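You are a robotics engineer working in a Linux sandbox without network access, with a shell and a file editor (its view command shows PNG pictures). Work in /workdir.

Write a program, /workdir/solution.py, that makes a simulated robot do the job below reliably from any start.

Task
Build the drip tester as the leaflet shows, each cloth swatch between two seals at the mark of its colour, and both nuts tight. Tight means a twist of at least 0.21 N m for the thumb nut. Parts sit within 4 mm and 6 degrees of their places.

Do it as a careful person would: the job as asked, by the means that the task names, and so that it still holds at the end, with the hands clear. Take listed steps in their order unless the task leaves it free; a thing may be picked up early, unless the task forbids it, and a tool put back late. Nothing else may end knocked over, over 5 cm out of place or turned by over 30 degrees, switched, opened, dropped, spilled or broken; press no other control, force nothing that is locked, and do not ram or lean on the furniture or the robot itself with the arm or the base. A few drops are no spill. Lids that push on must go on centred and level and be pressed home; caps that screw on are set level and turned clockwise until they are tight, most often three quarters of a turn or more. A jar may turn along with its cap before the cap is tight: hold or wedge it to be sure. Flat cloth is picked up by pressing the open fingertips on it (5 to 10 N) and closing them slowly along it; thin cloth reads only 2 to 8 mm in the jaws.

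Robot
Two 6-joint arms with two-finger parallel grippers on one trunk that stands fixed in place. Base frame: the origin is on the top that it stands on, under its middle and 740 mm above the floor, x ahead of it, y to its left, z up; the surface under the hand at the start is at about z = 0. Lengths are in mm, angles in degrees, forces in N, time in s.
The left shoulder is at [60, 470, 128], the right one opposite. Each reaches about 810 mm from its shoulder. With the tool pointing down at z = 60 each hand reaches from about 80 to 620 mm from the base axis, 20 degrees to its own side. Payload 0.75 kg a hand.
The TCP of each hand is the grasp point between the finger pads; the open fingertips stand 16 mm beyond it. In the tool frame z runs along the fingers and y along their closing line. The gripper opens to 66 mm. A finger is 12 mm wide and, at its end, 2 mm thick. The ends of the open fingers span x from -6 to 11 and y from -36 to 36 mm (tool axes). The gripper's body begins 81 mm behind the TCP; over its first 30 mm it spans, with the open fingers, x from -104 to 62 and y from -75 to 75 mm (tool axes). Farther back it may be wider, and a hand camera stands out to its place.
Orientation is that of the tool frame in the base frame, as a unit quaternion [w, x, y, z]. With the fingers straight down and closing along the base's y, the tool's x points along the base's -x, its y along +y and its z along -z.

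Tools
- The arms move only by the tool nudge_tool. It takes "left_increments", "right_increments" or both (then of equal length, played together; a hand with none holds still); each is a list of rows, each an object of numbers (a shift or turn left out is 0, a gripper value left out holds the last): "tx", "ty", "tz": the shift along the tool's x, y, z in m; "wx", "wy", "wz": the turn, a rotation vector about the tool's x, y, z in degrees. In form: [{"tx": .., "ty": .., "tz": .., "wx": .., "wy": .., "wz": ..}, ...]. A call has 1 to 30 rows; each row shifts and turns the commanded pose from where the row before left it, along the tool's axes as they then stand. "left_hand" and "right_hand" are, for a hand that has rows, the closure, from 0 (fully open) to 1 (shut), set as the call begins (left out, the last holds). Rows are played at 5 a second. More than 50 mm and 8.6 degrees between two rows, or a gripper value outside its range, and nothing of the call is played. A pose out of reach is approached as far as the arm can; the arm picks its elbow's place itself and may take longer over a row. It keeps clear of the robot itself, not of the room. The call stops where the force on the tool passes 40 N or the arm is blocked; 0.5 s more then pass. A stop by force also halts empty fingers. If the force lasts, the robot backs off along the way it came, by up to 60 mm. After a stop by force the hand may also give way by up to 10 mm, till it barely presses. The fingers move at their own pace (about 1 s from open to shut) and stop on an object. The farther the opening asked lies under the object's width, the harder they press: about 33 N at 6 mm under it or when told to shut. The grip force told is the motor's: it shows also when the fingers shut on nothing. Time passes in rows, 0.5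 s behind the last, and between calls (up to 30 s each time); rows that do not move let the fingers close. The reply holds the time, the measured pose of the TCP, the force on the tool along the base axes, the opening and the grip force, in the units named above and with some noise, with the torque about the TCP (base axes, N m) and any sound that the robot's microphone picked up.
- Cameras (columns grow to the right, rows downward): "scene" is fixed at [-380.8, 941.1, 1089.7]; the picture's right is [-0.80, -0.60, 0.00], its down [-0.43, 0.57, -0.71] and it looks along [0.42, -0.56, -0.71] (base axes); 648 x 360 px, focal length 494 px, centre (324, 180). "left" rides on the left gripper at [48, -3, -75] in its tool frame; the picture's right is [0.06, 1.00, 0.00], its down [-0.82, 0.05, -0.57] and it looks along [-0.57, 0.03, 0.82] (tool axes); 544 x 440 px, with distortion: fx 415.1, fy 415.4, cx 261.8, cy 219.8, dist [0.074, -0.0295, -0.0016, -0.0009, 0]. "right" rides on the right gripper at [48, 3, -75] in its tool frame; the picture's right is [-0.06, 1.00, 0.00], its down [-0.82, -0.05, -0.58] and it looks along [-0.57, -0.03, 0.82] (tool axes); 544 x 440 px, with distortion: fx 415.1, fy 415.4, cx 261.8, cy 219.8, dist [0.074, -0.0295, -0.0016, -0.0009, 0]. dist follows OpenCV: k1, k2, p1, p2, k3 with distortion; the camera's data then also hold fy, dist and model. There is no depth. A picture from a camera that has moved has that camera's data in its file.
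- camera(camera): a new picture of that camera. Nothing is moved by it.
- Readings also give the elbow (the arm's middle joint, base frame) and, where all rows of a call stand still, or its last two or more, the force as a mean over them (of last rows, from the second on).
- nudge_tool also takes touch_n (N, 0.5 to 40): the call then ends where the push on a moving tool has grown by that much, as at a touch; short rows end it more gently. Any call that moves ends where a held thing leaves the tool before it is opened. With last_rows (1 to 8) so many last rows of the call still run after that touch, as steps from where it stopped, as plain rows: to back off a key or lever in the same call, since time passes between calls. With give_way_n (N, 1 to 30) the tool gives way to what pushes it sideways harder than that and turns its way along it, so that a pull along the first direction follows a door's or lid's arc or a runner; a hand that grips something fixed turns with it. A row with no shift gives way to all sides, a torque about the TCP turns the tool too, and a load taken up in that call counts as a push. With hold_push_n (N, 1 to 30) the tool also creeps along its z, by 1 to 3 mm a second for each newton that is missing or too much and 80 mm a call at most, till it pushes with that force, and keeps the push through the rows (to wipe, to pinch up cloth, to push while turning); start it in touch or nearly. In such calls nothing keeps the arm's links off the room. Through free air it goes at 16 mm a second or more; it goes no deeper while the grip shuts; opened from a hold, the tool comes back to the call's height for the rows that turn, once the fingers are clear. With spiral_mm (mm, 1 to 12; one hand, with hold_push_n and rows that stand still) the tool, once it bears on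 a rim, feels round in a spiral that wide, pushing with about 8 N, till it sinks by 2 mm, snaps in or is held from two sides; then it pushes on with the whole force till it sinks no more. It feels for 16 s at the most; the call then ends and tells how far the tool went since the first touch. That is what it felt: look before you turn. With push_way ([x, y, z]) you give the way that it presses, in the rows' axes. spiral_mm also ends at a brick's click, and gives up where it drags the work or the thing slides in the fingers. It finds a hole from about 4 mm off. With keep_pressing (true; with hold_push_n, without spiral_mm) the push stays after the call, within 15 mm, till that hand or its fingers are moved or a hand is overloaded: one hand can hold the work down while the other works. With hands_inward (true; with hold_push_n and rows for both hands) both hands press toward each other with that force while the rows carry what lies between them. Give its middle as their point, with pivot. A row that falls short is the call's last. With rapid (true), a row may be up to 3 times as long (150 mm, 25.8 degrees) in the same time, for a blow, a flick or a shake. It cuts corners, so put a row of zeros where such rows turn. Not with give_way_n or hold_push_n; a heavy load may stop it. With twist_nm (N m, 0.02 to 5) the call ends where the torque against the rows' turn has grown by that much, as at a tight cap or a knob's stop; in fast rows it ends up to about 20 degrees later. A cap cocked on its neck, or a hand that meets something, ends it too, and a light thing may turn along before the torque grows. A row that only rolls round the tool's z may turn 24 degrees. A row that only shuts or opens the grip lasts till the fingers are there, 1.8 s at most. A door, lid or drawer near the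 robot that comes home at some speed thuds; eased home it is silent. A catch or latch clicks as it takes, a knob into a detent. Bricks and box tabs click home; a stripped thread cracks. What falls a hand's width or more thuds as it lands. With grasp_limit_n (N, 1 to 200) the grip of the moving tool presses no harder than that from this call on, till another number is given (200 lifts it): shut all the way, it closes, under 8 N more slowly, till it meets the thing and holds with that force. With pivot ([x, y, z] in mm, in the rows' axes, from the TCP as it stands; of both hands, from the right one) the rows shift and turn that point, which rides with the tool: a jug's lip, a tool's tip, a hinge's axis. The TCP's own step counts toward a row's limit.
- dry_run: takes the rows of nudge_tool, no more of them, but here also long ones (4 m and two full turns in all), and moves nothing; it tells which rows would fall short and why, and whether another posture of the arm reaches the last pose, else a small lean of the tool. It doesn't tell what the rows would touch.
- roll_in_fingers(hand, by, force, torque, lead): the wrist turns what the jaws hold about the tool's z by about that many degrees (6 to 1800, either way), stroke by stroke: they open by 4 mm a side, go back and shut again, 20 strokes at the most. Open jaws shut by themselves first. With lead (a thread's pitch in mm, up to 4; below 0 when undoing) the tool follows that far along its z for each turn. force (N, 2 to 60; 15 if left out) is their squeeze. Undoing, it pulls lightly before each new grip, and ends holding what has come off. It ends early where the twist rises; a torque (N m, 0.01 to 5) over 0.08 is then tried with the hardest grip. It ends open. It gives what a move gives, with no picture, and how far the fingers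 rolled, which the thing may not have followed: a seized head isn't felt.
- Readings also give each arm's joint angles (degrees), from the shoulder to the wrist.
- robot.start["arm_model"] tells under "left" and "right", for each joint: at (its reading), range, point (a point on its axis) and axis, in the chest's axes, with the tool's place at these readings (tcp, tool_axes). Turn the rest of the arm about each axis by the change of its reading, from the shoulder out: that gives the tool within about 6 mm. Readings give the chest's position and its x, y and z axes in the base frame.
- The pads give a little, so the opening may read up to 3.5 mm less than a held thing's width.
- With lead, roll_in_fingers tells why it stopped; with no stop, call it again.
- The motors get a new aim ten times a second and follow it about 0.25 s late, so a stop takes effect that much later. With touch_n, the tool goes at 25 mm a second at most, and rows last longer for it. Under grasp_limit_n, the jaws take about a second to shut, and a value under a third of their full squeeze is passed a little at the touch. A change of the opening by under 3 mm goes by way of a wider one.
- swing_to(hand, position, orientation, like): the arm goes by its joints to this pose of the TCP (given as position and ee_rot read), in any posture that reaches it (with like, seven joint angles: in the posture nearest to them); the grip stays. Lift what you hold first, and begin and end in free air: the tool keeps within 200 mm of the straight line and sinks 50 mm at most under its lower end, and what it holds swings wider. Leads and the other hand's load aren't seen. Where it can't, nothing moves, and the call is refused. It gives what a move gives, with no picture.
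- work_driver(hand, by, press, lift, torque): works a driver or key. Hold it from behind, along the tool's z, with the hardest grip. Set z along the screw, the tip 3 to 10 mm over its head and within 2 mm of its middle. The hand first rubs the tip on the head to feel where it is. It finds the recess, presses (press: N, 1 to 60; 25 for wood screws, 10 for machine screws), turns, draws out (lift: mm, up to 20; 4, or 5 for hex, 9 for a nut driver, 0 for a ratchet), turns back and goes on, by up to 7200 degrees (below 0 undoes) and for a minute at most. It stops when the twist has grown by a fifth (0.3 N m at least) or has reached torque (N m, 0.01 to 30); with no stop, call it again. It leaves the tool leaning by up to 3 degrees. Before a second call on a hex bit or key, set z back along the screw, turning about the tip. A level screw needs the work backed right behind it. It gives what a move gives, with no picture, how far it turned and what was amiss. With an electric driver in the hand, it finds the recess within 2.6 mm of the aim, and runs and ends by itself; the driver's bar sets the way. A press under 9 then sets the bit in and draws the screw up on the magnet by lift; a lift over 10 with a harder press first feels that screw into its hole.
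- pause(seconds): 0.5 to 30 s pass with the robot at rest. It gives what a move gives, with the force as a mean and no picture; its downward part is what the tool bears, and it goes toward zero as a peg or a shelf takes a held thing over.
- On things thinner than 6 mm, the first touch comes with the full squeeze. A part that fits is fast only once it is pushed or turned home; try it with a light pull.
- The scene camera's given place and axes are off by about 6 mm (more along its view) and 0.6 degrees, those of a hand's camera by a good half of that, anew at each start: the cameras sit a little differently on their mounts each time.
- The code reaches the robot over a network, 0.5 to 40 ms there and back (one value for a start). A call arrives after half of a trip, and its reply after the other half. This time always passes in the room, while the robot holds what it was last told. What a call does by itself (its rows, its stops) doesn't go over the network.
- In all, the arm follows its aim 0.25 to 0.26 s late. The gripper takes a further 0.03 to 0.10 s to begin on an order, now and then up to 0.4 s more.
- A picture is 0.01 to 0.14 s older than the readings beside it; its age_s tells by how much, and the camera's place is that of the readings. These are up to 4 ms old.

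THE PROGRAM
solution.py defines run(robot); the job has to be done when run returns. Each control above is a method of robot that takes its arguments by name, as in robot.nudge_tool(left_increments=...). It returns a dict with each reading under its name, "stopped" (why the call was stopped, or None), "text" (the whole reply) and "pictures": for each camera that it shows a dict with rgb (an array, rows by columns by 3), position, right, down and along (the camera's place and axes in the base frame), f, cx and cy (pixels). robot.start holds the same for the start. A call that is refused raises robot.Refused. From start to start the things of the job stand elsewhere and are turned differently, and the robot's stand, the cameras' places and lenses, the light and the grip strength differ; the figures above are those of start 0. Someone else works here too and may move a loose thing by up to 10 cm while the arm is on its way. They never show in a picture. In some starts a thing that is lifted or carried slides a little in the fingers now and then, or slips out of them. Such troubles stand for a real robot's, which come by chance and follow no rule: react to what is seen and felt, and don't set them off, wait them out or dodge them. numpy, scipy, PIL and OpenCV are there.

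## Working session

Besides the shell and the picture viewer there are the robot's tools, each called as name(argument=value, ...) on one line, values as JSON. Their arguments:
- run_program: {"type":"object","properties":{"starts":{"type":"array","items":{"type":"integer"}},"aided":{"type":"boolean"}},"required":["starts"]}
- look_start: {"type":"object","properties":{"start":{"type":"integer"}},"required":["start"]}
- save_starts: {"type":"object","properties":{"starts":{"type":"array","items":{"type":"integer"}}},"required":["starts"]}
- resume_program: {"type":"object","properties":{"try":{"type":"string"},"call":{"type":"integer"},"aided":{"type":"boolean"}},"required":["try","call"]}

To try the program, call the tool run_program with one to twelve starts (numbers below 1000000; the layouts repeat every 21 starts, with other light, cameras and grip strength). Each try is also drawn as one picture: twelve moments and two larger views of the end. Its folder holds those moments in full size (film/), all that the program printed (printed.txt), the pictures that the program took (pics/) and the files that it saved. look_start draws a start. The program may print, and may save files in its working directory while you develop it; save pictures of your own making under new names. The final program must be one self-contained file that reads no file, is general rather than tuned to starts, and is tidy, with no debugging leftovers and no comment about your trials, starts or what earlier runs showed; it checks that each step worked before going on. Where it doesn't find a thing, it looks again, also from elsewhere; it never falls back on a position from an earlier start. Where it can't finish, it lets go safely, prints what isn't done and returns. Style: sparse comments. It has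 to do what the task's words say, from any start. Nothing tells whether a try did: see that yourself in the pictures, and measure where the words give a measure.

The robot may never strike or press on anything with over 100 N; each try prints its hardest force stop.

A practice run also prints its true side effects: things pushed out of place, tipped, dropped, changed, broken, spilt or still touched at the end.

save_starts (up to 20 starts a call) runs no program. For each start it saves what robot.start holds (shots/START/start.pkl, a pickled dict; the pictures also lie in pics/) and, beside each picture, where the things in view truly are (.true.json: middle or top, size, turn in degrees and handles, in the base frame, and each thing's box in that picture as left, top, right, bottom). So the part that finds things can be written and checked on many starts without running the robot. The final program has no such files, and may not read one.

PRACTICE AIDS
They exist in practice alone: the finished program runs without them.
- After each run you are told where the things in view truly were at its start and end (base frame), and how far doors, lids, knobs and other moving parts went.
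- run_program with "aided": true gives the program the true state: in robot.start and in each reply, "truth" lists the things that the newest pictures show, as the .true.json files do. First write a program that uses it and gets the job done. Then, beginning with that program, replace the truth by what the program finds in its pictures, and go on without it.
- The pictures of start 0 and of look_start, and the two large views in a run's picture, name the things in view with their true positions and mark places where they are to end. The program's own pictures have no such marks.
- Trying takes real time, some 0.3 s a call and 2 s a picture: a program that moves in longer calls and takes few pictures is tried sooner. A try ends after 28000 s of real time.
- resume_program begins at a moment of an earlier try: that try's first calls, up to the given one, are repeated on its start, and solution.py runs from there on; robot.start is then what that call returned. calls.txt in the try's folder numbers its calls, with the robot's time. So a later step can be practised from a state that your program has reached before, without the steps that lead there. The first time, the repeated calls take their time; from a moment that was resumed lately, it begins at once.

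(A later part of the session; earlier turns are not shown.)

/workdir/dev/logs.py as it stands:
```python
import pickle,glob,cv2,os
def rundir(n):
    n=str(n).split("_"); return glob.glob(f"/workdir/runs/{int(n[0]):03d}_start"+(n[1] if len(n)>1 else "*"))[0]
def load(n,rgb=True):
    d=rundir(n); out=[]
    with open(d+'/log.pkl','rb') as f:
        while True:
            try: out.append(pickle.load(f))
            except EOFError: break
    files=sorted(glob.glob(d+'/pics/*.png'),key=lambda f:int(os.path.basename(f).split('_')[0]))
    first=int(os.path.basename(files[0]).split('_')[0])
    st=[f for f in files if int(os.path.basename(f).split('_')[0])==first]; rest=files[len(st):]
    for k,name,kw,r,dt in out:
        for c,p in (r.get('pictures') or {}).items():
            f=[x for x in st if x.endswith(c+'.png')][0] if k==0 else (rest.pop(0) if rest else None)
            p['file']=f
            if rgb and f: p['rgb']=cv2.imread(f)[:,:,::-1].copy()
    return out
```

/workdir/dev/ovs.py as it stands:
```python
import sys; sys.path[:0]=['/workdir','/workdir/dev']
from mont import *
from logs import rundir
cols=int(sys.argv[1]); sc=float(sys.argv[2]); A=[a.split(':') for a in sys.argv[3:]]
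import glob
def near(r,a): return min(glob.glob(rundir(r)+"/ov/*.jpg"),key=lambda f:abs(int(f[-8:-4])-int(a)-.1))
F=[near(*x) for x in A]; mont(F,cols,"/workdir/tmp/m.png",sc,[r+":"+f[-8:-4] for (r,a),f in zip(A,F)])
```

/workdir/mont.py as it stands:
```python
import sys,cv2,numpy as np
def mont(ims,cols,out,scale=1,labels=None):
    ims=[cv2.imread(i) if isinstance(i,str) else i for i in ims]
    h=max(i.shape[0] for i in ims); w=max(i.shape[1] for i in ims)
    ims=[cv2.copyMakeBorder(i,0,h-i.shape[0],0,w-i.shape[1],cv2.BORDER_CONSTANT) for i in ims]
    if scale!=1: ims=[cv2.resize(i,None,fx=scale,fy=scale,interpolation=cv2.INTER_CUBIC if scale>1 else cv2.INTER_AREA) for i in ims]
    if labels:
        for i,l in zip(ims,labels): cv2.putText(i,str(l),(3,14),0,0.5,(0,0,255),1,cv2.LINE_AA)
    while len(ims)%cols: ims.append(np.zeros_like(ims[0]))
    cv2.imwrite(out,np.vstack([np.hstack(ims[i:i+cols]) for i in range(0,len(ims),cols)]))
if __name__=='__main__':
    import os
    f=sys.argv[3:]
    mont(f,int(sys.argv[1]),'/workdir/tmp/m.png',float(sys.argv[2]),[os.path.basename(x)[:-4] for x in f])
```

View /workdir/runs/026_start115/film.png

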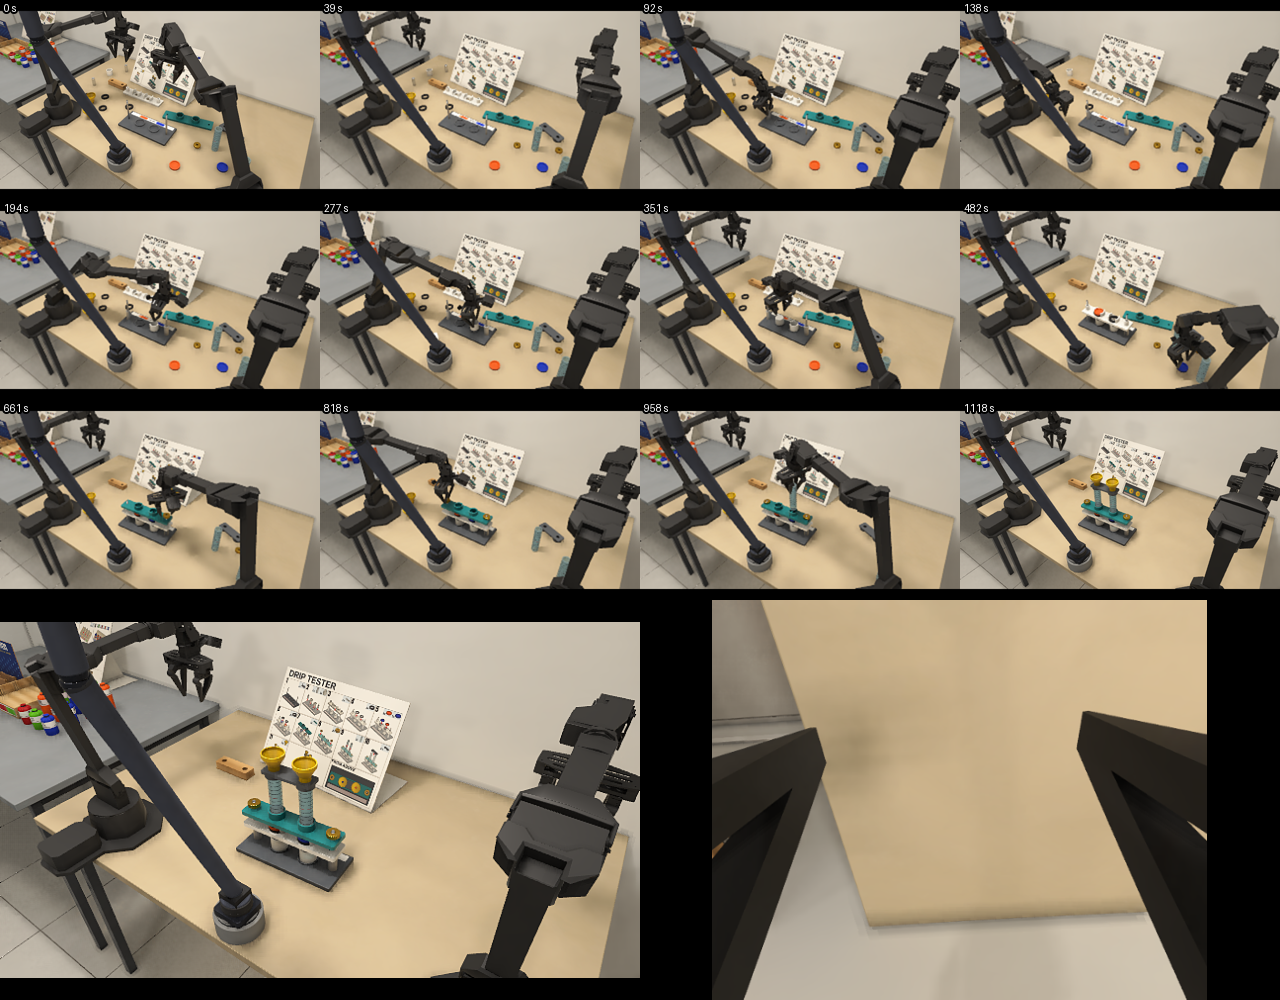

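```bash
cd /workdir && awk '$1>=780 && $1<=1000' runs/026_start118/trace.txt | grep -E "MOVE|TROUBLE|FOUND|look|homed|rise|SEATED| place|put_down|review" | cut -c1-160 | head -90
```

```text
 780   homed [-0.89 -0.19 -0.42 -0.07  0.21 -0.01]
 781   rise [-0.03  0.25 10.74] 10
 786   look base:0.93 teal:1.00 tube:1.00 tube:0.85 nut:0.11  B [298.9  52. ]
 786   SEATED [ 0.2 -0.2 -0.   0.2 -0.1 -0. ] 1.0
 786 MOVE t=904 real=1504 yoke [ 509. -285.    0.] tip 0 right cost 3.6 tilt 30 turn 180  -> teal plate [  0.   0. 120.]
 788   look yoke:1.00  B [298.9  52.1]
 790   look yoke:1.00  B [298.9  52.1]
 794  place
 795 TROUBLE the yoke slipped out of the fingers
 796  review
 799   FOUND yoke [(array([ 451., -228.,    0.]), 'tip 0', '0.72', 1)]
 799   look leaf:0.54  B [298.9  52.1]
 801   FOUND yoke [(array([ 451., -228.,    0.]), 'tip 0', '0.81', 2)]
 801   look   B [298.9  52.1]
 803   FOUND yoke [(array([ 450., -229.,    0.]), 'tip 0', '0.73', 3)]
 803   look   B [298.9  52.2]
 805   look base:0.94 teal:1.00 tube:0.97 tube:0.92 nut:1.00 nut:0.71  B [298.9  52. ]
 807   look base:0.87 teal:0.96 tube:0.97 tube:0.79 nut:0.79 nut:0.61  B [298.9  52. ]
 807 MOVE t=932 real=1533 yoke [ 449. -229.    0.] tip 0 right cost 3.8 tilt 30 turn 0  -> teal plate [  0.   0. 120.]
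 809   look yoke:0.40  B [298.9  52. ]
 811   look yoke:0.32  B [298.9  52. ]
 815  place
 817   look base:0.00 yoke:0.20 held [0. 0. 0. 0. 0. 0.] B [298.9  52. ]
 820   look base:0.57 yoke:0.29 tube:1.00 tube:1.00 held [0. 0. 0. 0. 0. 0.] B [299.  52.]
 823   look base:0.09 yoke:0.23 held [0. 0. 0. 0. 0. 0.] B [299.  52.]
 824   homed [ 0.12 -0.49  0.42  0.23  0.3   0.11]
 825   rise [-0.22 -0.38 11.04] 2
 827   look base:0.00 yoke:0.24 tube:0.00 held [0. 0. 0. 0. 0. 0.] B [299.  52.]
 831   homed [ 0.18  1.27 -0.81  0.15  0.22  0.09]
 832   rise [ 1.38  0.   10.65] 2
 835   look base:1.00 yoke:0.24 tube:1.00 held [0. 0. 0. 0. 0. 0.] B [299.  52.]
 838   look base:0.00 yoke:0.20 tube:0.00 held [0. 0. 0. 0. 0. 0.] B [299.  52.]
 839   homed [-0.17  0.68 -0.4   0.29  0.13 -0.07]
 840   rise [ 0.59 -0.53 11.04] 2
 842   look base:0.00 yoke:0.25 held [0. 0. 0. 0. 0. 0.] B [299.  52.]
 843   homed [ 0.34  0.17 -0.53 -0.2   0.13  0.03]
 844   rise [ 0.48 -0.36 10.96] 2
 846   look base:0.00 yoke:0.16 held [0. 0. 0. 0. 0. 0.] B [299.  52.]
 847   homed [-0.25  0.09  0.18  0.05  0.03  0.08]
 848   rise [-0.34  1.67 10.75] 2
 851   look base:0.93 yoke:0.30 tube:1.00 tube:1.00 held [0. 0. 0. 0. 0. 0.] B [298.9  51.9]
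 854   look base:0.00 yoke:0.25 held [0. 0. 0. 0. 0. 0.] B [298.9  51.9]
 855   homed [-0.39 -0.1   0.21 -0.16 -0.12 -0.05]
 856   rise [-1.88  0.45 10.99] 2
 858   look base:0.00 yoke:0.16 tube:0.00 held [0. 0. 0. 0. 0. 0.] B [298.9  51.9]
 860   homed [-0.37 -0.15  0.04 -0.05  0.09  0.09]
 861   rise [ 0.18 -0.75 11.17] 2
 862 TROUBLE the yoke does not go in
 862  put_down
 886  place
 888   look yoke:0.25 held [0. 0. 0. 0. 0. 0.] B [298.9  51.9]
 890   look yoke:0.26 held [0. 0. 0. 0. 0. 0.] B [298.9  51.9]
 891   homed [-0.14  1.   -0.05  0.01  0.01  0.07]
 892   rise [-0.61  0.21  1.25] -3
 896   look base:0.82 yoke:0.35  B [299.1  52.1]
 896   SEATED [ 0. -0.  0.  0.  0. -0.] 0.34545454545454546
 900 MOVE t=1014 real=1674 yoke [160. 100.   0.] tip 0 left cost 0.3 tilt 20 turn 0  -> teal plate [  0.   0. 120.]
 903   look base:0.96 yoke:0.34  B [299.2  52.1]
 905   look base:1.00 yoke:0.34  B [299.2  52.1]
 909  place
 911   look base:0.00 yoke:0.26 held [0. 0. 0. 0. 0. 0.] B [299.2  52.1]
 914   look base:0.66 yoke:0.21 tube:0.67 tube:0.97 held [0. 0. 0. 0. 0. 0.] B [299.2  52.3]
 917   look yoke:0.22 held [0. 0. 0. 0. 0. 0.] B [299.2  52.3]
 918   homed [-0.46 -0.32 -1.32  0.03  0.37  0.12]
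 919   rise [-1.02  2.25 10.13] 2
 921   look yoke:0.21 held [0. 0. 0. 0. 0. 0.] B [299.2  52.3]
 923   homed [-0.01 -0.25  0.82  0.02  0.02  0.02]
 924   rise [ 0.83 -0.33  9.99] 2
 927   look base:0.98 yoke:0.25 teal:0.90 tube:1.00 tube:0.97 held [0. 0. 0. 0. 0. 0.] B [299.1  52.4]
 930   look yoke:0.19 held [0. 0. 0. 0. 0. 0.] B [299.1  52.4]
 932   homed [ 0.34  0.52 -0.26 -0.12  0.07  0.27]
 933   rise [ 0.23  0.06 10.15] 2
 935   look yoke:0.17 held [0. 0. 0. 0. 0. 0.] B [299.1  52.4]
 938   homed [-0.39 -0.61 -1.31  0.05  0.36  0.05]
 939   rise [ 1.66 -1.36 10.11] 2
 941   look yoke:0.18 held [0. 0. 0. 0. 0. 0.] B [299.1  52.4]
 942   homed [-0.13  0.27 -1.48  0.04  0.2   0.08]
 943   rise [0.36 1.51 9.98] 2
 946   look base:0.76 yoke:0.29 tube:0.97 held [0. 0. 0. 0. 0. 0.] B [299.2  52.5]
 949   look yoke:0.20 held [0. 0. 0. 0. 0. 0.] B [299.2  52.5]
 950   homed [ 0.69  0.22  0.26 -0.14 -0.09  0.16]
 951   rise [-1.45 -0.63 10.02] 2
 953   look yoke:0.22 held [0. 0. 0. 0. 0. 0.] B [299.2  52.5]
 954   homed [-0.01 -0.71  0.04 -0.21  0.18  0.28]
 955   rise [ 0.05 -2.3   9.88] 2
 956 TROUBLE the yoke does not go in
 956  put_down
 956  place
 958   look yoke:0.29 held [0. 0. 0. 0. 0. 0.] B [299.2  52.5]
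 961   look base:0.72 yoke:0.29 tube:0.73 tube:0.98 held [0. 0. 0. 0. 0. 0.] B [299.1  52.6]
```

```bash
cd /workdir && awk '$1>=956 && $1<=1060' runs/026_start118/trace.txt | grep -E "MOVE|TROUBLE|FOUND|SEATED|yoke" | cut -c1-160 | head -20; cd dev; python ovs.py 4 0.5 26_118:790 26_118:799 26_118:803 26_118:811 26_118:823 26_118:896 26_118:905 26_118:980
```

```text
 956 TROUBLE the yoke does not go in
 956 PRINT Trying again: the yoke does not go in. 
 958   look yoke:0.29 held [0. 0. 0. 0. 0. 0.] B [299.2  52.5]
 961   look base:0.72 yoke:0.29 tube:0.73 tube:0.98 held [0. 0. 0. 0. 0. 0.] B [299.1  52.6]
 962 TROUBLE the yoke slipped out of the fingers
 962 PRINT Trying again: the yoke slipped out of the fingers. 
 966   FOUND yoke [(array([185., 113.,   0.]), 'tip 0', '0.93', 1)]
 968   FOUND yoke [(array([185., 113.,   0.]), 'tip 0', '0.90', 2)]
 970   FOUND yoke [(array([187., 112.,   0.]), 'tip 0', '0.68', 3)]
 986 MOVE t=1111 real=1840 yoke [186. 113.   0.] tip 0 left cost 2.8 tilt 20 turn 180  -> teal plate [  0.   0. 120.]
 988   look base:0.93 yoke:0.85 whit:1.00  B [299.3  52.4]
 990   look base:1.00 yoke:0.98  B [299.3  52.3]
 996   look yoke:0.89 held [ 0.82  0.02 -0.77 -0.14 -0.32 -0.08] B [299.3  52.3]
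 999   look base:0.97 yoke:0.67 teal:1.00 tube:1.00 tube:0.97 held [ 0.69  0.01 -0.84 -0.04 -0.15 -0.1 ] B [299.2  52.3]
1002   look yoke:0.70 held [ 0.66 -0.   -0.71 -0.34 -0.49  0.03] B [299.2  52.3]
1009   look base:0.92 yoke:0.92  B [299.2  52.5]
1009   SEATED [-0.2  0.4  0.   0.  -0.2  0. ] 0.9166666666666666
1009 MOVE t=1148 real=1890 funnel [423. 416.  10.] tip 3 left cost 0.1 tilt 20 turn 270  -> yoke [-40.    0.    1.5]
1019   look base:0.82 yoke:0.86 teal:1.00 funn:0.81 tube:0.90 nut:0.56 held [-0.17  0.01 -0.46  0.31  0.1  -0.11] B [299.1  52.6]
1021   look base:0.80 yoke:0.73 teal:1.00 funn:0.74 tube:1.00 nut:0.60 held [-0.2   0.02 -0.41  0.32 -0.03 -0.12] B [299.2  52.6]
```

View /workdir/tmp/m.png

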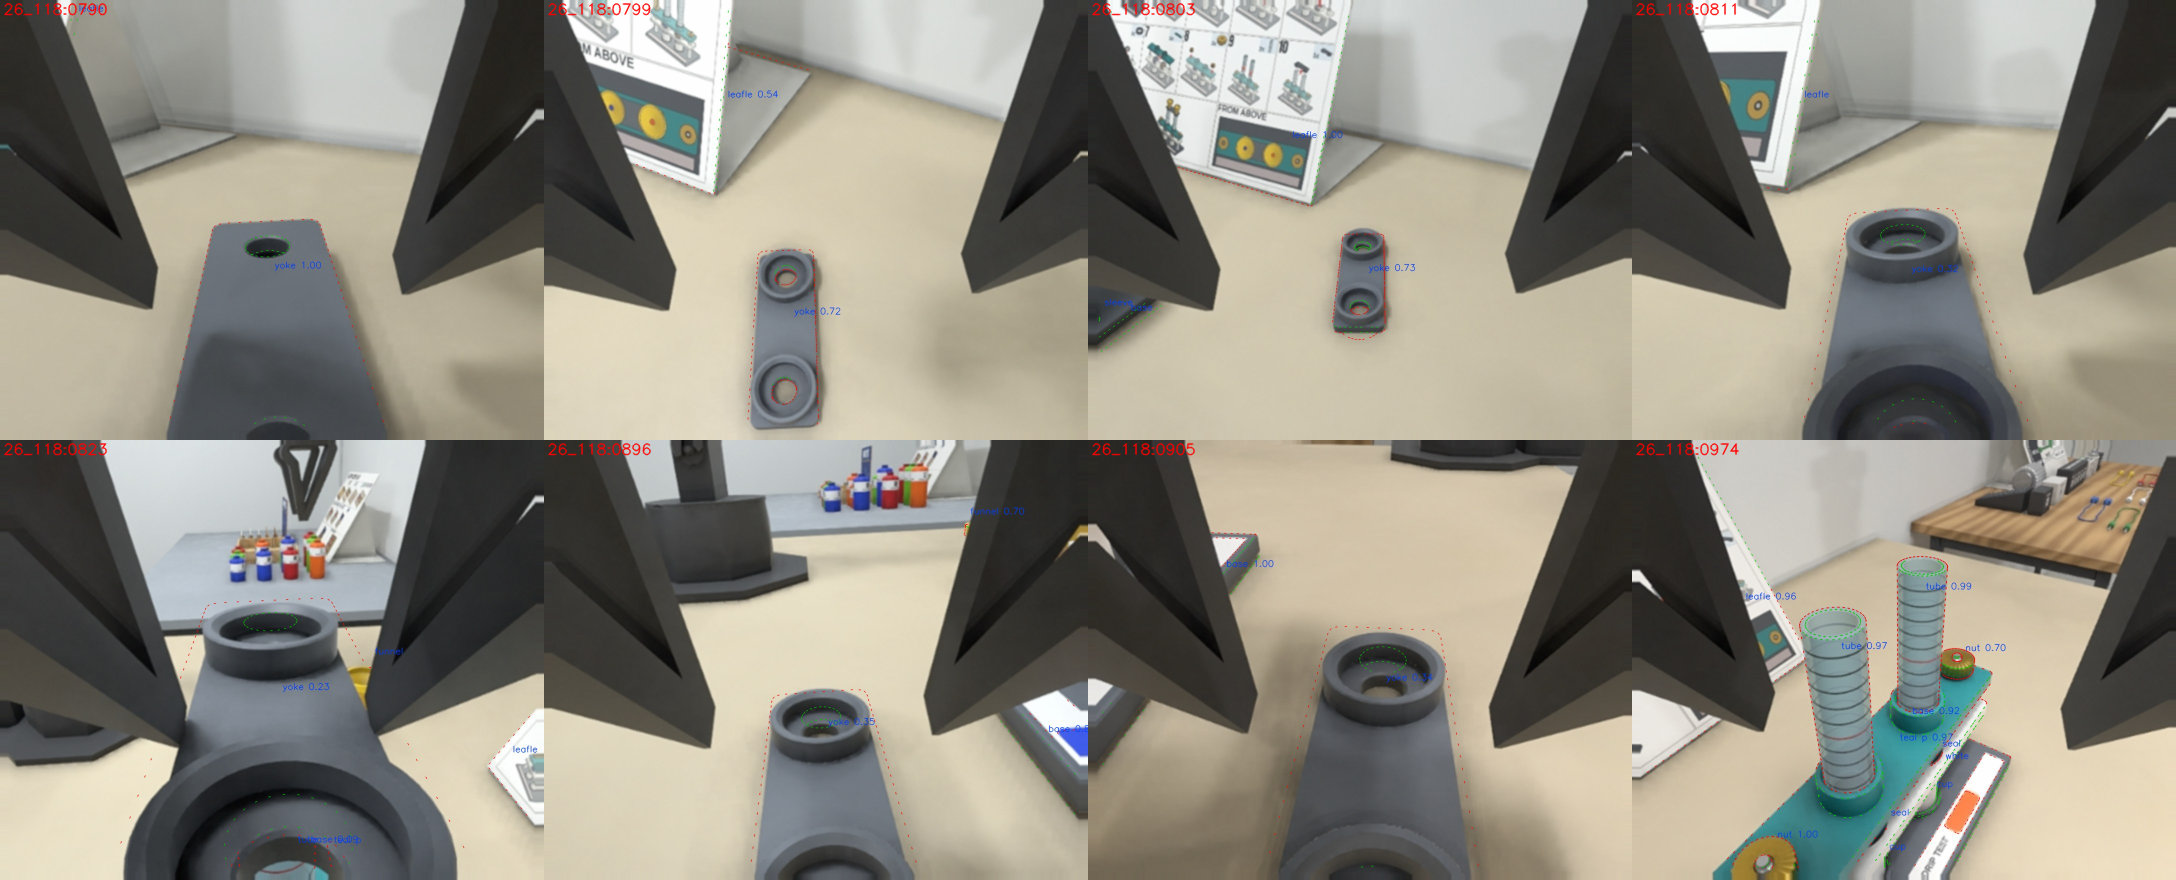

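```bash
cd /workdir && for f in runs/0{17,18,19,20,21,24,26}_start*/trace.txt; do awk -v f=${f:5:12} '/TROUBLE the (yoke|white plate|teal plate) slipped/ {k=$4; c=$1; w=1; next} w && /MOVE|DEFEAT|END/ {print f, c, k, "->", $2,$5,$6,$7,$8,$9,$10,$11,$12,$13; w=0}' $f; done | cut -c1-110; grep -c "does not go in" runs/0{18,19,20,21,24,26}_start*/trace.txt | grep -v ":0"; cat src/a_geom.py | sed -n 1,172p
```

```text
019_start55/ 532 teal -> MOVE teal plate [433. -63. 0.] tip 0 right cost
019_start56/ 400 teal -> END         
019_start57/ 167 white -> MOVE white plate [454. 67. 0.] tip 0 left cost
019_start59/ 705 yoke -> MOVE yoke [ 437. -181. 0.] tip 0 right cost
019_start61/ 365 white -> MOVE teal plate [417. -85. 0.] tip 0 right cost
019_start62/ 250 white -> MOVE white plate [403. -10. 0.] tip 0 right cost
019_start63/ 1418 yoke -> END         
019_start64/ 171 white -> MOVE white plate [407. 223. 0.] tip 0 left cost
019_start64/ 420 teal -> MOVE teal plate [423. -44. 0.] tip 0 left cost
019_start65/ 602 yoke -> MOVE yoke [ 280. -406. 0.] tip 0 right cost
020_start66/ 370 teal -> MOVE teal plate [ 398. -172. 0.] tip 0 right
020_start69/ 514 teal -> MOVE teal plate [ 431. -150. 0.] tip 0 right
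020_start70/ 452 white -> MOVE white plate [389. 296. 0.] tip 0 left cost
020_start71/ 556 yoke -> MOVE yoke [ 541. -300. 0.] tip 0 right cost
020_start73/ 209 white -> MOVE white plate [292. 80. 13.] tip 5 left cost
020_start73/ 232 white -> MOVE white plate [289. 78. 13.] tip 8 left cost
020_start74/ 407 teal -> MOVE teal plate [ 367. -213. 0.] tip 0 right
020_start76/ 779 yoke -> MOVE yoke [420. -62. 0.] tip 0 right cost 3.7
020_start77/ 616 yoke -> MOVE yoke [ 392. -165. 0.] tip 0 right cost
021_start78/ 1434 yoke -> MOVE yoke [ 370. -520. 0.] tip 0 right cost
021_start78/ 1459 yoke -> MOVE yoke [ 380. -481. 0.] tip 0 right cost
021_start78/ 1482 yoke -> MOVE yoke [ 392. -433. 0.] tip 0 right cost
021_start79/ 188 white -> MOVE white plate [420. 127. 0.] tip 0 left cost
021_start79/ 391 teal -> MOVE teal plate [ 422. -172. 0.] tip 0 right
021_start80/ 179 white -> MOVE white plate [402. 249. 0.] tip 0 left cost
021_start80/ 372 teal -> MOVE teal plate [416. -41. 0.] tip 0 right cost
021_start84/ 143 white -> MOVE white plate [395. 206. 0.] tip 0 left cost
021_start84/ 194 white -> MOVE white plate [396. 207. 0.] tip 0 left cost
021_start84/ 477 teal -> MOVE teal plate [454. -42. 0.] tip 0 right cost
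021_start88/ 663 yoke -> DEFEAT is to be found     
021_start89/ 588 yoke -> MOVE yoke [ 337. -522. 0.] tip 0 right cost
021_start89/ 613 yoke -> MOVE yoke [ 358. -501. 0.] tip 0 right cost
024_start105 178 white -> MOVE white plate [151. 98. 0.] tip 0 left cost
024_start108 1133 yoke -> MOVE yoke [ 364. -477. 0.] tip 0 right cost
024_start113 3297 yoke -> MOVE yoke [ 526. -328. 0.] tip 0 right cost
026_start116 164 white -> MOVE white plate [422. 27. 0.] tip 0 left cost
026_start117 635 yoke -> MOVE yoke [ 494. -504. 0.] tip 0 right cost
026_start118 795 yoke -> MOVE yoke [ 449. -229. 0.] tip 0 right cost
026_start118 962 yoke -> MOVE yoke [186. 113. 0.] tip 0 left cost 2.8
runs/021_start87/trace.txt:1
runs/021_start89/trace.txt:2
runs/026_start118/trace.txt:4
"""Builds the drip tester with two arms, guided by the hand cameras.

Lengths are in mm and angles in degrees; poses are 4x4 matrices in the base frame.
"""
import collections
import contextlib
import copy
import functools
import itertools
import types

import cv2
import numpy as np
from numpy.linalg import inv, norm
from scipy.linalg import block_diag
from scipy.spatial import ConvexHull
from scipy.spatial.transform import Rotation

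# ---------------------------------------------------------------- geometry

DEG = np.pi / 180
UP = np.array([0.0, 0.0, 1.0])


def rot_x(angle):
    c, s = np.cos(angle * DEG), np.sin(angle * DEG)
    return np.array([[1, 0, 0], [0, c, -s], [0, s, c]])


def rot_y(angle):
    c, s = np.cos(angle * DEG), np.sin(angle * DEG)
    return np.array([[c, 0, s], [0, 1, 0], [-s, 0, c]])


def rot_z(angle):
    c, s = np.cos(angle * DEG), np.sin(angle * DEG)
    return np.array([[c, -s, 0], [s, c, 0], [0, 0, 1]])


def frame(position=(0, 0, 0), rotation=np.eye(3)):
    pose = np.eye(4)
    pose[:3, :3], pose[:3, 3] = rotation, position
    return pose


def shifted(pose, by):
    return frame(pose[:3, 3] + by, pose[:3, :3])


def apply(pose, points):
    return np.asarray(points) @ pose[:3, :3].T + pose[:3, 3]


def rotvec(rotation):
    return Rotation.from_matrix(rotation).as_rotvec(degrees=True)


def from_rotvec(vector):
    return Rotation.from_rotvec(vector, degrees=True).as_matrix()


def heading(vector):
    return np.arctan2(vector[1], vector[0]) / DEG


def wrap(angle):
    return (angle + 180) % 360 - 180


def angle_between(a, b):
    return np.arctan2(norm(np.cross(a, b)), np.dot(a, b)) / DEG


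def tipping(pose):
    return angle_between(pose[:3, 2], UP)


def stepped(pose, step):
    """The pose shifted along and turned about its own axes."""
    return pose @ frame(step[:3], from_rotvec(step[3:]))


def step_between(a, b):
    relative = inv(a) @ b
    return np.r_[relative[:3, 3], rotvec(relative[:3, :3])]


def sphere(points):
    centre = (points.min(0) + points.max(0)) / 2
    return centre, norm(points - centre, axis=1).max()


def hull(points):
    return np.unique(ConvexHull(points).equations.round(6), axis=0)


def outside(planes, points):
    """How far each point lies outside a convex body, at the least."""
    return (planes[:, :3] @ points.T + planes[:, 3:]).max(0)


def twists(pose):
    """Columns: the motion (about the origin) that each entry of a step gives."""
    axes = pose[:3, :3]
    return np.block([[axes, np.cross(pose[:3, 3], axes.T).T * DEG], [np.zeros((3, 3)), axes * DEG]])


# -------------------------------------------------------------- kinematics

SIDE = {"left": -1, "right": 1}
SHOULDER = {"left": np.array([60.0, 470, 128]), "right": np.array([60.0, -470, 128])}
UPPER_ARM, FOREARM, HAND = np.array([60.0, 0, 300]), 300.0, 199.7
JOINT_MIN = np.array([-175.0, -104, 2, -175, -105, -175])
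JOINT_MAX = np.array([175.0, 70, 178, 175, 126, 175])
DOWN = np.diag([-1.0, 1, -1])


def chain(hand, q):
    """The tool's pose, the joints' axes and a point on each axis."""
    s = SIDE[hand]
    waist = rot_z(s * q[0])
    upper = waist @ rot_y(q[1])
    fore = upper @ rot_y(q[2])
    rolled = fore @ rot_z(s * q[3])
    tool = rolled @ rot_y(q[4]) @ rot_z(s * q[5])
    shoulder = SHOULDER[hand]
    elbow = shoulder + upper @ UPPER_ARM
    wrist = elbow + FOREARM * fore[:, 2]
    axes = np.array([s * UP, waist[:, 1], waist[:, 1], s * fore[:, 2], rolled[:, 1], s * tool[:, 2]])
    return frame(wrist + HAND * tool[:, 2], tool), axes, np.array([shoulder, shoulder, elbow, wrist, wrist, wrist])


def forward(hand, q):
    return chain(hand, q)[0]


def joint_twists(hand, q):
    _, axes, points = chain(hand, q)
    return np.vstack([np.cross(points, axes).T, axes.T]) * DEG


def gravity(hand, q):
    """The torque (N m) of the arm's own weight on each joint."""
    tool, axes, points = chain(hand, q)
    masses = np.array([(points[1] + points[2]) / 2, (points[2] + points[3]) / 2, apply(tool, [-10, 0, -110])])
    return np.array([axis @ np.cross(masses[first:] - point, -0.0085 * UP).sum(0)
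                     for axis, point, first in zip(axes, points, (0, 0, 1, 2, 2, 2))])


def inverse(hand, pose):
    """Joint angles with the elbow up, or None where the pose is out of reach."""
    wrist = pose[:3, 3] - HAND * pose[:3, 2] - SHOULDER[hand]
    upper, reach = norm(UPPER_ARM), norm(wrist)
    if not 60 < reach < upper + FOREARM - 1:
        return None
    crank = np.arctan2(UPPER_ARM[0], UPPER_ARM[2]) / DEG
    waist = heading(wrist)
    shoulder = (np.arccos(wrist[2] / reach)
                - np.arccos((upper**2 + reach**2 - FOREARM**2) / (2 * upper * reach))) / DEG - crank
    elbow = 180 + crank - np.arccos((upper**2 + FOREARM**2 - reach**2) / (2 * upper * FOREARM)) / DEG
    w = (rot_z(waist) @ rot_y(shoulder + elbow)).T @ pose[:3, :3]
    s = SIDE[hand]
    q = np.array([s * waist, shoulder, elbow, s * heading(w[:, 2]),
                  np.arccos(np.clip(w[2, 2], -1, 1)) / DEG, s * heading([-w[2, 0], w[2, 1]])])
    return q if np.all(q > JOINT_MIN) and np.all(q < JOINT_MAX) else None


def tool_pose(position, yaw, tilt=0):
    """The fingers point down, tilted toward the heading `yaw`; the camera rides behind."""
    return frame(position, rot_z(yaw) @ rot_y(-tilt) @ DOWN)
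```

```bash
cd /workdir && grep -n "cloud\|def \|points =" src/b_shapes.py | head -40; cat dev/d3.py; sed -n 1,39p dev/harness.py; ls runs/026_start118/ck | tr '\n' ' ' | tail -c 400; ls runs/021_start88/ck | tr '\n' ' ' | tail -c 900 | head -c 300; ls runs/021_start89/ck | tr '\n' ' ' | tail -c 400
```

```text
7:def line(a, b, spacing):
14:def circle(x, y, radius, z, arc=0.0):
21:    """Surfaces to cast rays at, samples of their edges, and a cloud of points to keep clear of.
26:    def __init__(self, gloss=None):
29:        self.cloud, self.centre, self.radius = np.zeros((0, 3)), np.zeros(3), 0.0
31:    def add_edge(self, points, tangents):
32:        self.points = np.vstack([self.points, points])
34:        self.add_cloud(points)
36:    def add_cloud(self, points):
37:        cloud = np.vstack([self.cloud, points])
38:        self.cloud = cloud[np.unique((cloud / 3).round(), axis=0, return_index=True)[1]]
39:        self.centre, self.radius = sphere(cloud)
41:    def lathe(self, profile, x=0.0, y=0.0, arc=0.0):
52:                    self.add_cloud(circle(x, y, radius, z, arc)[0])
57:    def prism(self, lower, upper, material, holes=(), spacing=4.0, side=None):
64:            self.add_cloud(np.vstack([line(a, b, 20)[0] for a, b in zip(loop, np.roll(loop, 1, 0))]))
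75:    def slab(self, size, z0, z1, material, corner=0.0, holes=(), x=0.0, y=0.0, side=None):
82:    def edges(self, eye):
97:    def cast(self, eye, rays):
134:def pipe(outer, inner, z0, z1, material):
138:def solid(material, *profile):
142:def cast(scene, eye, rays):
158:def convex(corners, material):
161:    shape.add_cloud(corners)
# replay a run of see checkpoints, carrying the fallen things' state on: d3.py run call... [run call...]
from replay import *
ims=[]; run=None
def state(t): return (t.kind.name,t.pose[:3,3].round().tolist(),'c',t.centre.round().tolist(),'tip %.0f'%tipping(t.pose),'lost' if t.lost else '%.2f'%(t.agreement or -1),len(t.views))
for a in sys.argv[1:]:
    if '_' in a: run=a; L=load(run,False); w=None; continue
    k=int(a); t0=time.time()
    if w is None:
        w,v=seen(run,k,L); lost=[t for t in w.things if t.lost]; arms={v.arm.name:v.arm}
    else:
        p=list([r for n,_,_,r,_ in L if n==k][0]['pictures'].items())[0]; rr=[r for n,_,_,r,_ in L if n<k and 'left_position' in r][-1]
        if p[0] not in arms: continue
        arm=arms[p[0]]; arm.read(rr); p[1]['rgb']=cv2.imread(p[1]['file'])[:,:,::-1].copy(); v=View(p[1],arm)
    conv=World.convincing; mer=World.merit
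    def m2(s,fit,earlier):
        r=mer(s,fit,earlier); t=fit.thing
        if os.environ.get('V'): print('     ',t.kind.name,t.centre.round(),'tip %.0f ag %.2f n %d ev %.0f merit %.2f'%(tipping(t.pose),fit.agreement,fit.count,fit.evidence(),r),len(earlier),s.borne(t))
        return r
    World.merit=m2; w.see(v); World.merit=mer
    print(run,a,'%.1fs'%(time.time()-t0),*[state(t) for t in lost])
    v.grade(v.arm.table); ims.append(cv2.resize(overlay(w,v),None,fx=.5,fy=.5,interpolation=cv2.INTER_AREA)); cv2.putText(ims[-1],run+' '+a,(2,16),0,.55,(0,0,255),1)
ims+=[0*ims[0]]*(-len(ims)%3 if len(ims)>3 else 0)
cv2.imwrite('/workdir/tmp/m.png',np.vstack([np.hstack(ims[i:i+3]) for i in range(0,len(ims),3)]))
"""dev wrapper: logging, overlays, checkpoints. config in /workdir/dev/cfg.json"""
import sys,json,os,io,traceback,functools,random
import lib
from lib import *
from rec import Rec
KN={k.name:k for k in KINDS}
import zlib
def thaw(d,z):
    v=object.__new__(View); v.__dict__.update(d); im,v.suits=pickle.loads(zlib.decompress(z)); v.image=im.astype(np.float32); return v
class P(pickle.Pickler):
    def persistent_id(s,o):
        if isinstance(o,Kind): return o.name
        if isinstance(o,Rec): return 'robot'
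    def reducer_override(s,o):
        if isinstance(o,View) and isinstance(o.arm,types.SimpleNamespace):
            return (thaw,(dict(o.__dict__,image=None,suits=None),zlib.compress(pickle.dumps((o.image.astype(np.float16),o.suits)),1)))
        if isinstance(o,View):
            d=dict(o.__dict__,image=None,suits=None); return (object.__new__,(View,),d)
        return NotImplemented
class U(pickle.Unpickler):
    robot=None
    def persistent_load(s,i): return s.robot if i=='robot' else KN[i]
def restore(f,robot=None):
    u=U(open(f,'rb')); u.robot=robot; return u.load()
def run(robot):
    cfg=json.load(open('/workdir/dev/cfg.json')); cv2.setNumThreads(1)
    if cfg.get('groups'):
        import fcntl
        with open('/workdir/tmp/counter','a+') as f:
            fcntl.flock(f,fcntl.LOCK_EX); f.seek(0); k=len(f.read()); f.write('x')
        cfg.update(cfg['groups'][k%len(cfg['groups'])]); print('group',k%len(cfg['groups']),end=' ')
    R=Rec(robot); out=open('trace.txt','w'); t0=time.time(); os.makedirs('ov',exist_ok=True); os.makedirs('ck',exist_ok=True)
    R.deadline=t0+cfg.get('limit',2400)
    if cfg.get('resume'):
        job=restore(cfg['resume'],R); R.n=job._n
        for a in job.arms: a.read(robot.start) if a.name+'_position' in robot.start else 0
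    else: job=Job(R)
    def log(*a): print('%4d'%(R.n-1),*a,file=out,flush=True)
    lib.log=log
pkl 0429.pkl 0448.pkl 0474.pkl 0507.pkl 0527.pkl 0554.pkl 0671.pkl 0733.pkl 0763.pkl 0786.pkl 0796.pkl 0807.pkl 0862.pkl 0896.pkl 0956.pkl 0963.pkl 0974.pkl 1009.pkl 1031.pkl 1060.pkl see0041.pkl see0044.pkl see0046.pkl see0048.pkl see0051.pkl see0055.pkl see0057.pkl see0059.pkl see0062.pkl see0064.pkl see0066.pkl see0068.pkl see0070.pkl see0072.pkl see0086.pkl see0088.pkl see0799.pkl see0966.pkl see0460.pkl see0667.pkl see0669.pkl see0671.pkl see0673.pkl see0675.pkl see0677.pkl see0680.pkl see0682.pkl see0684.pkl see0686.pkl see0688.pkl see0690.pkl see0692.pkl see0694.pkl see0696.pkl see0698.pkl see0700.pkl see0702.pkl see0705.pkl see0709.pkl see0711.pkl see0713.pkl see0716.pkl see0720.pkl 0038.pkl 0097.pkl 0122.pkl 0141.pkl 0164.pkl 0191.pkl 0215.pkl 0235.pkl 0255.pkl 0276.pkl 0298.pkl 0317.pkl 0344.pkl 0398.pkl 0474.pkl 0529.pkl 0551.pkl 0577.pkl 0589.pkl 0602.pkl 0614.pkl 0627.pkl 0653.pkl 0666.pkl 0680.pkl 0696.pkl 0705.pkl 0725.pkl 1279.pkl 1339.pkl 1392.pkl 1477.pkl 1478.pkl see0592.pkl see0617.pkl see0669.pkl see0671.pkl see0673.pkl see0699.pkl 
```

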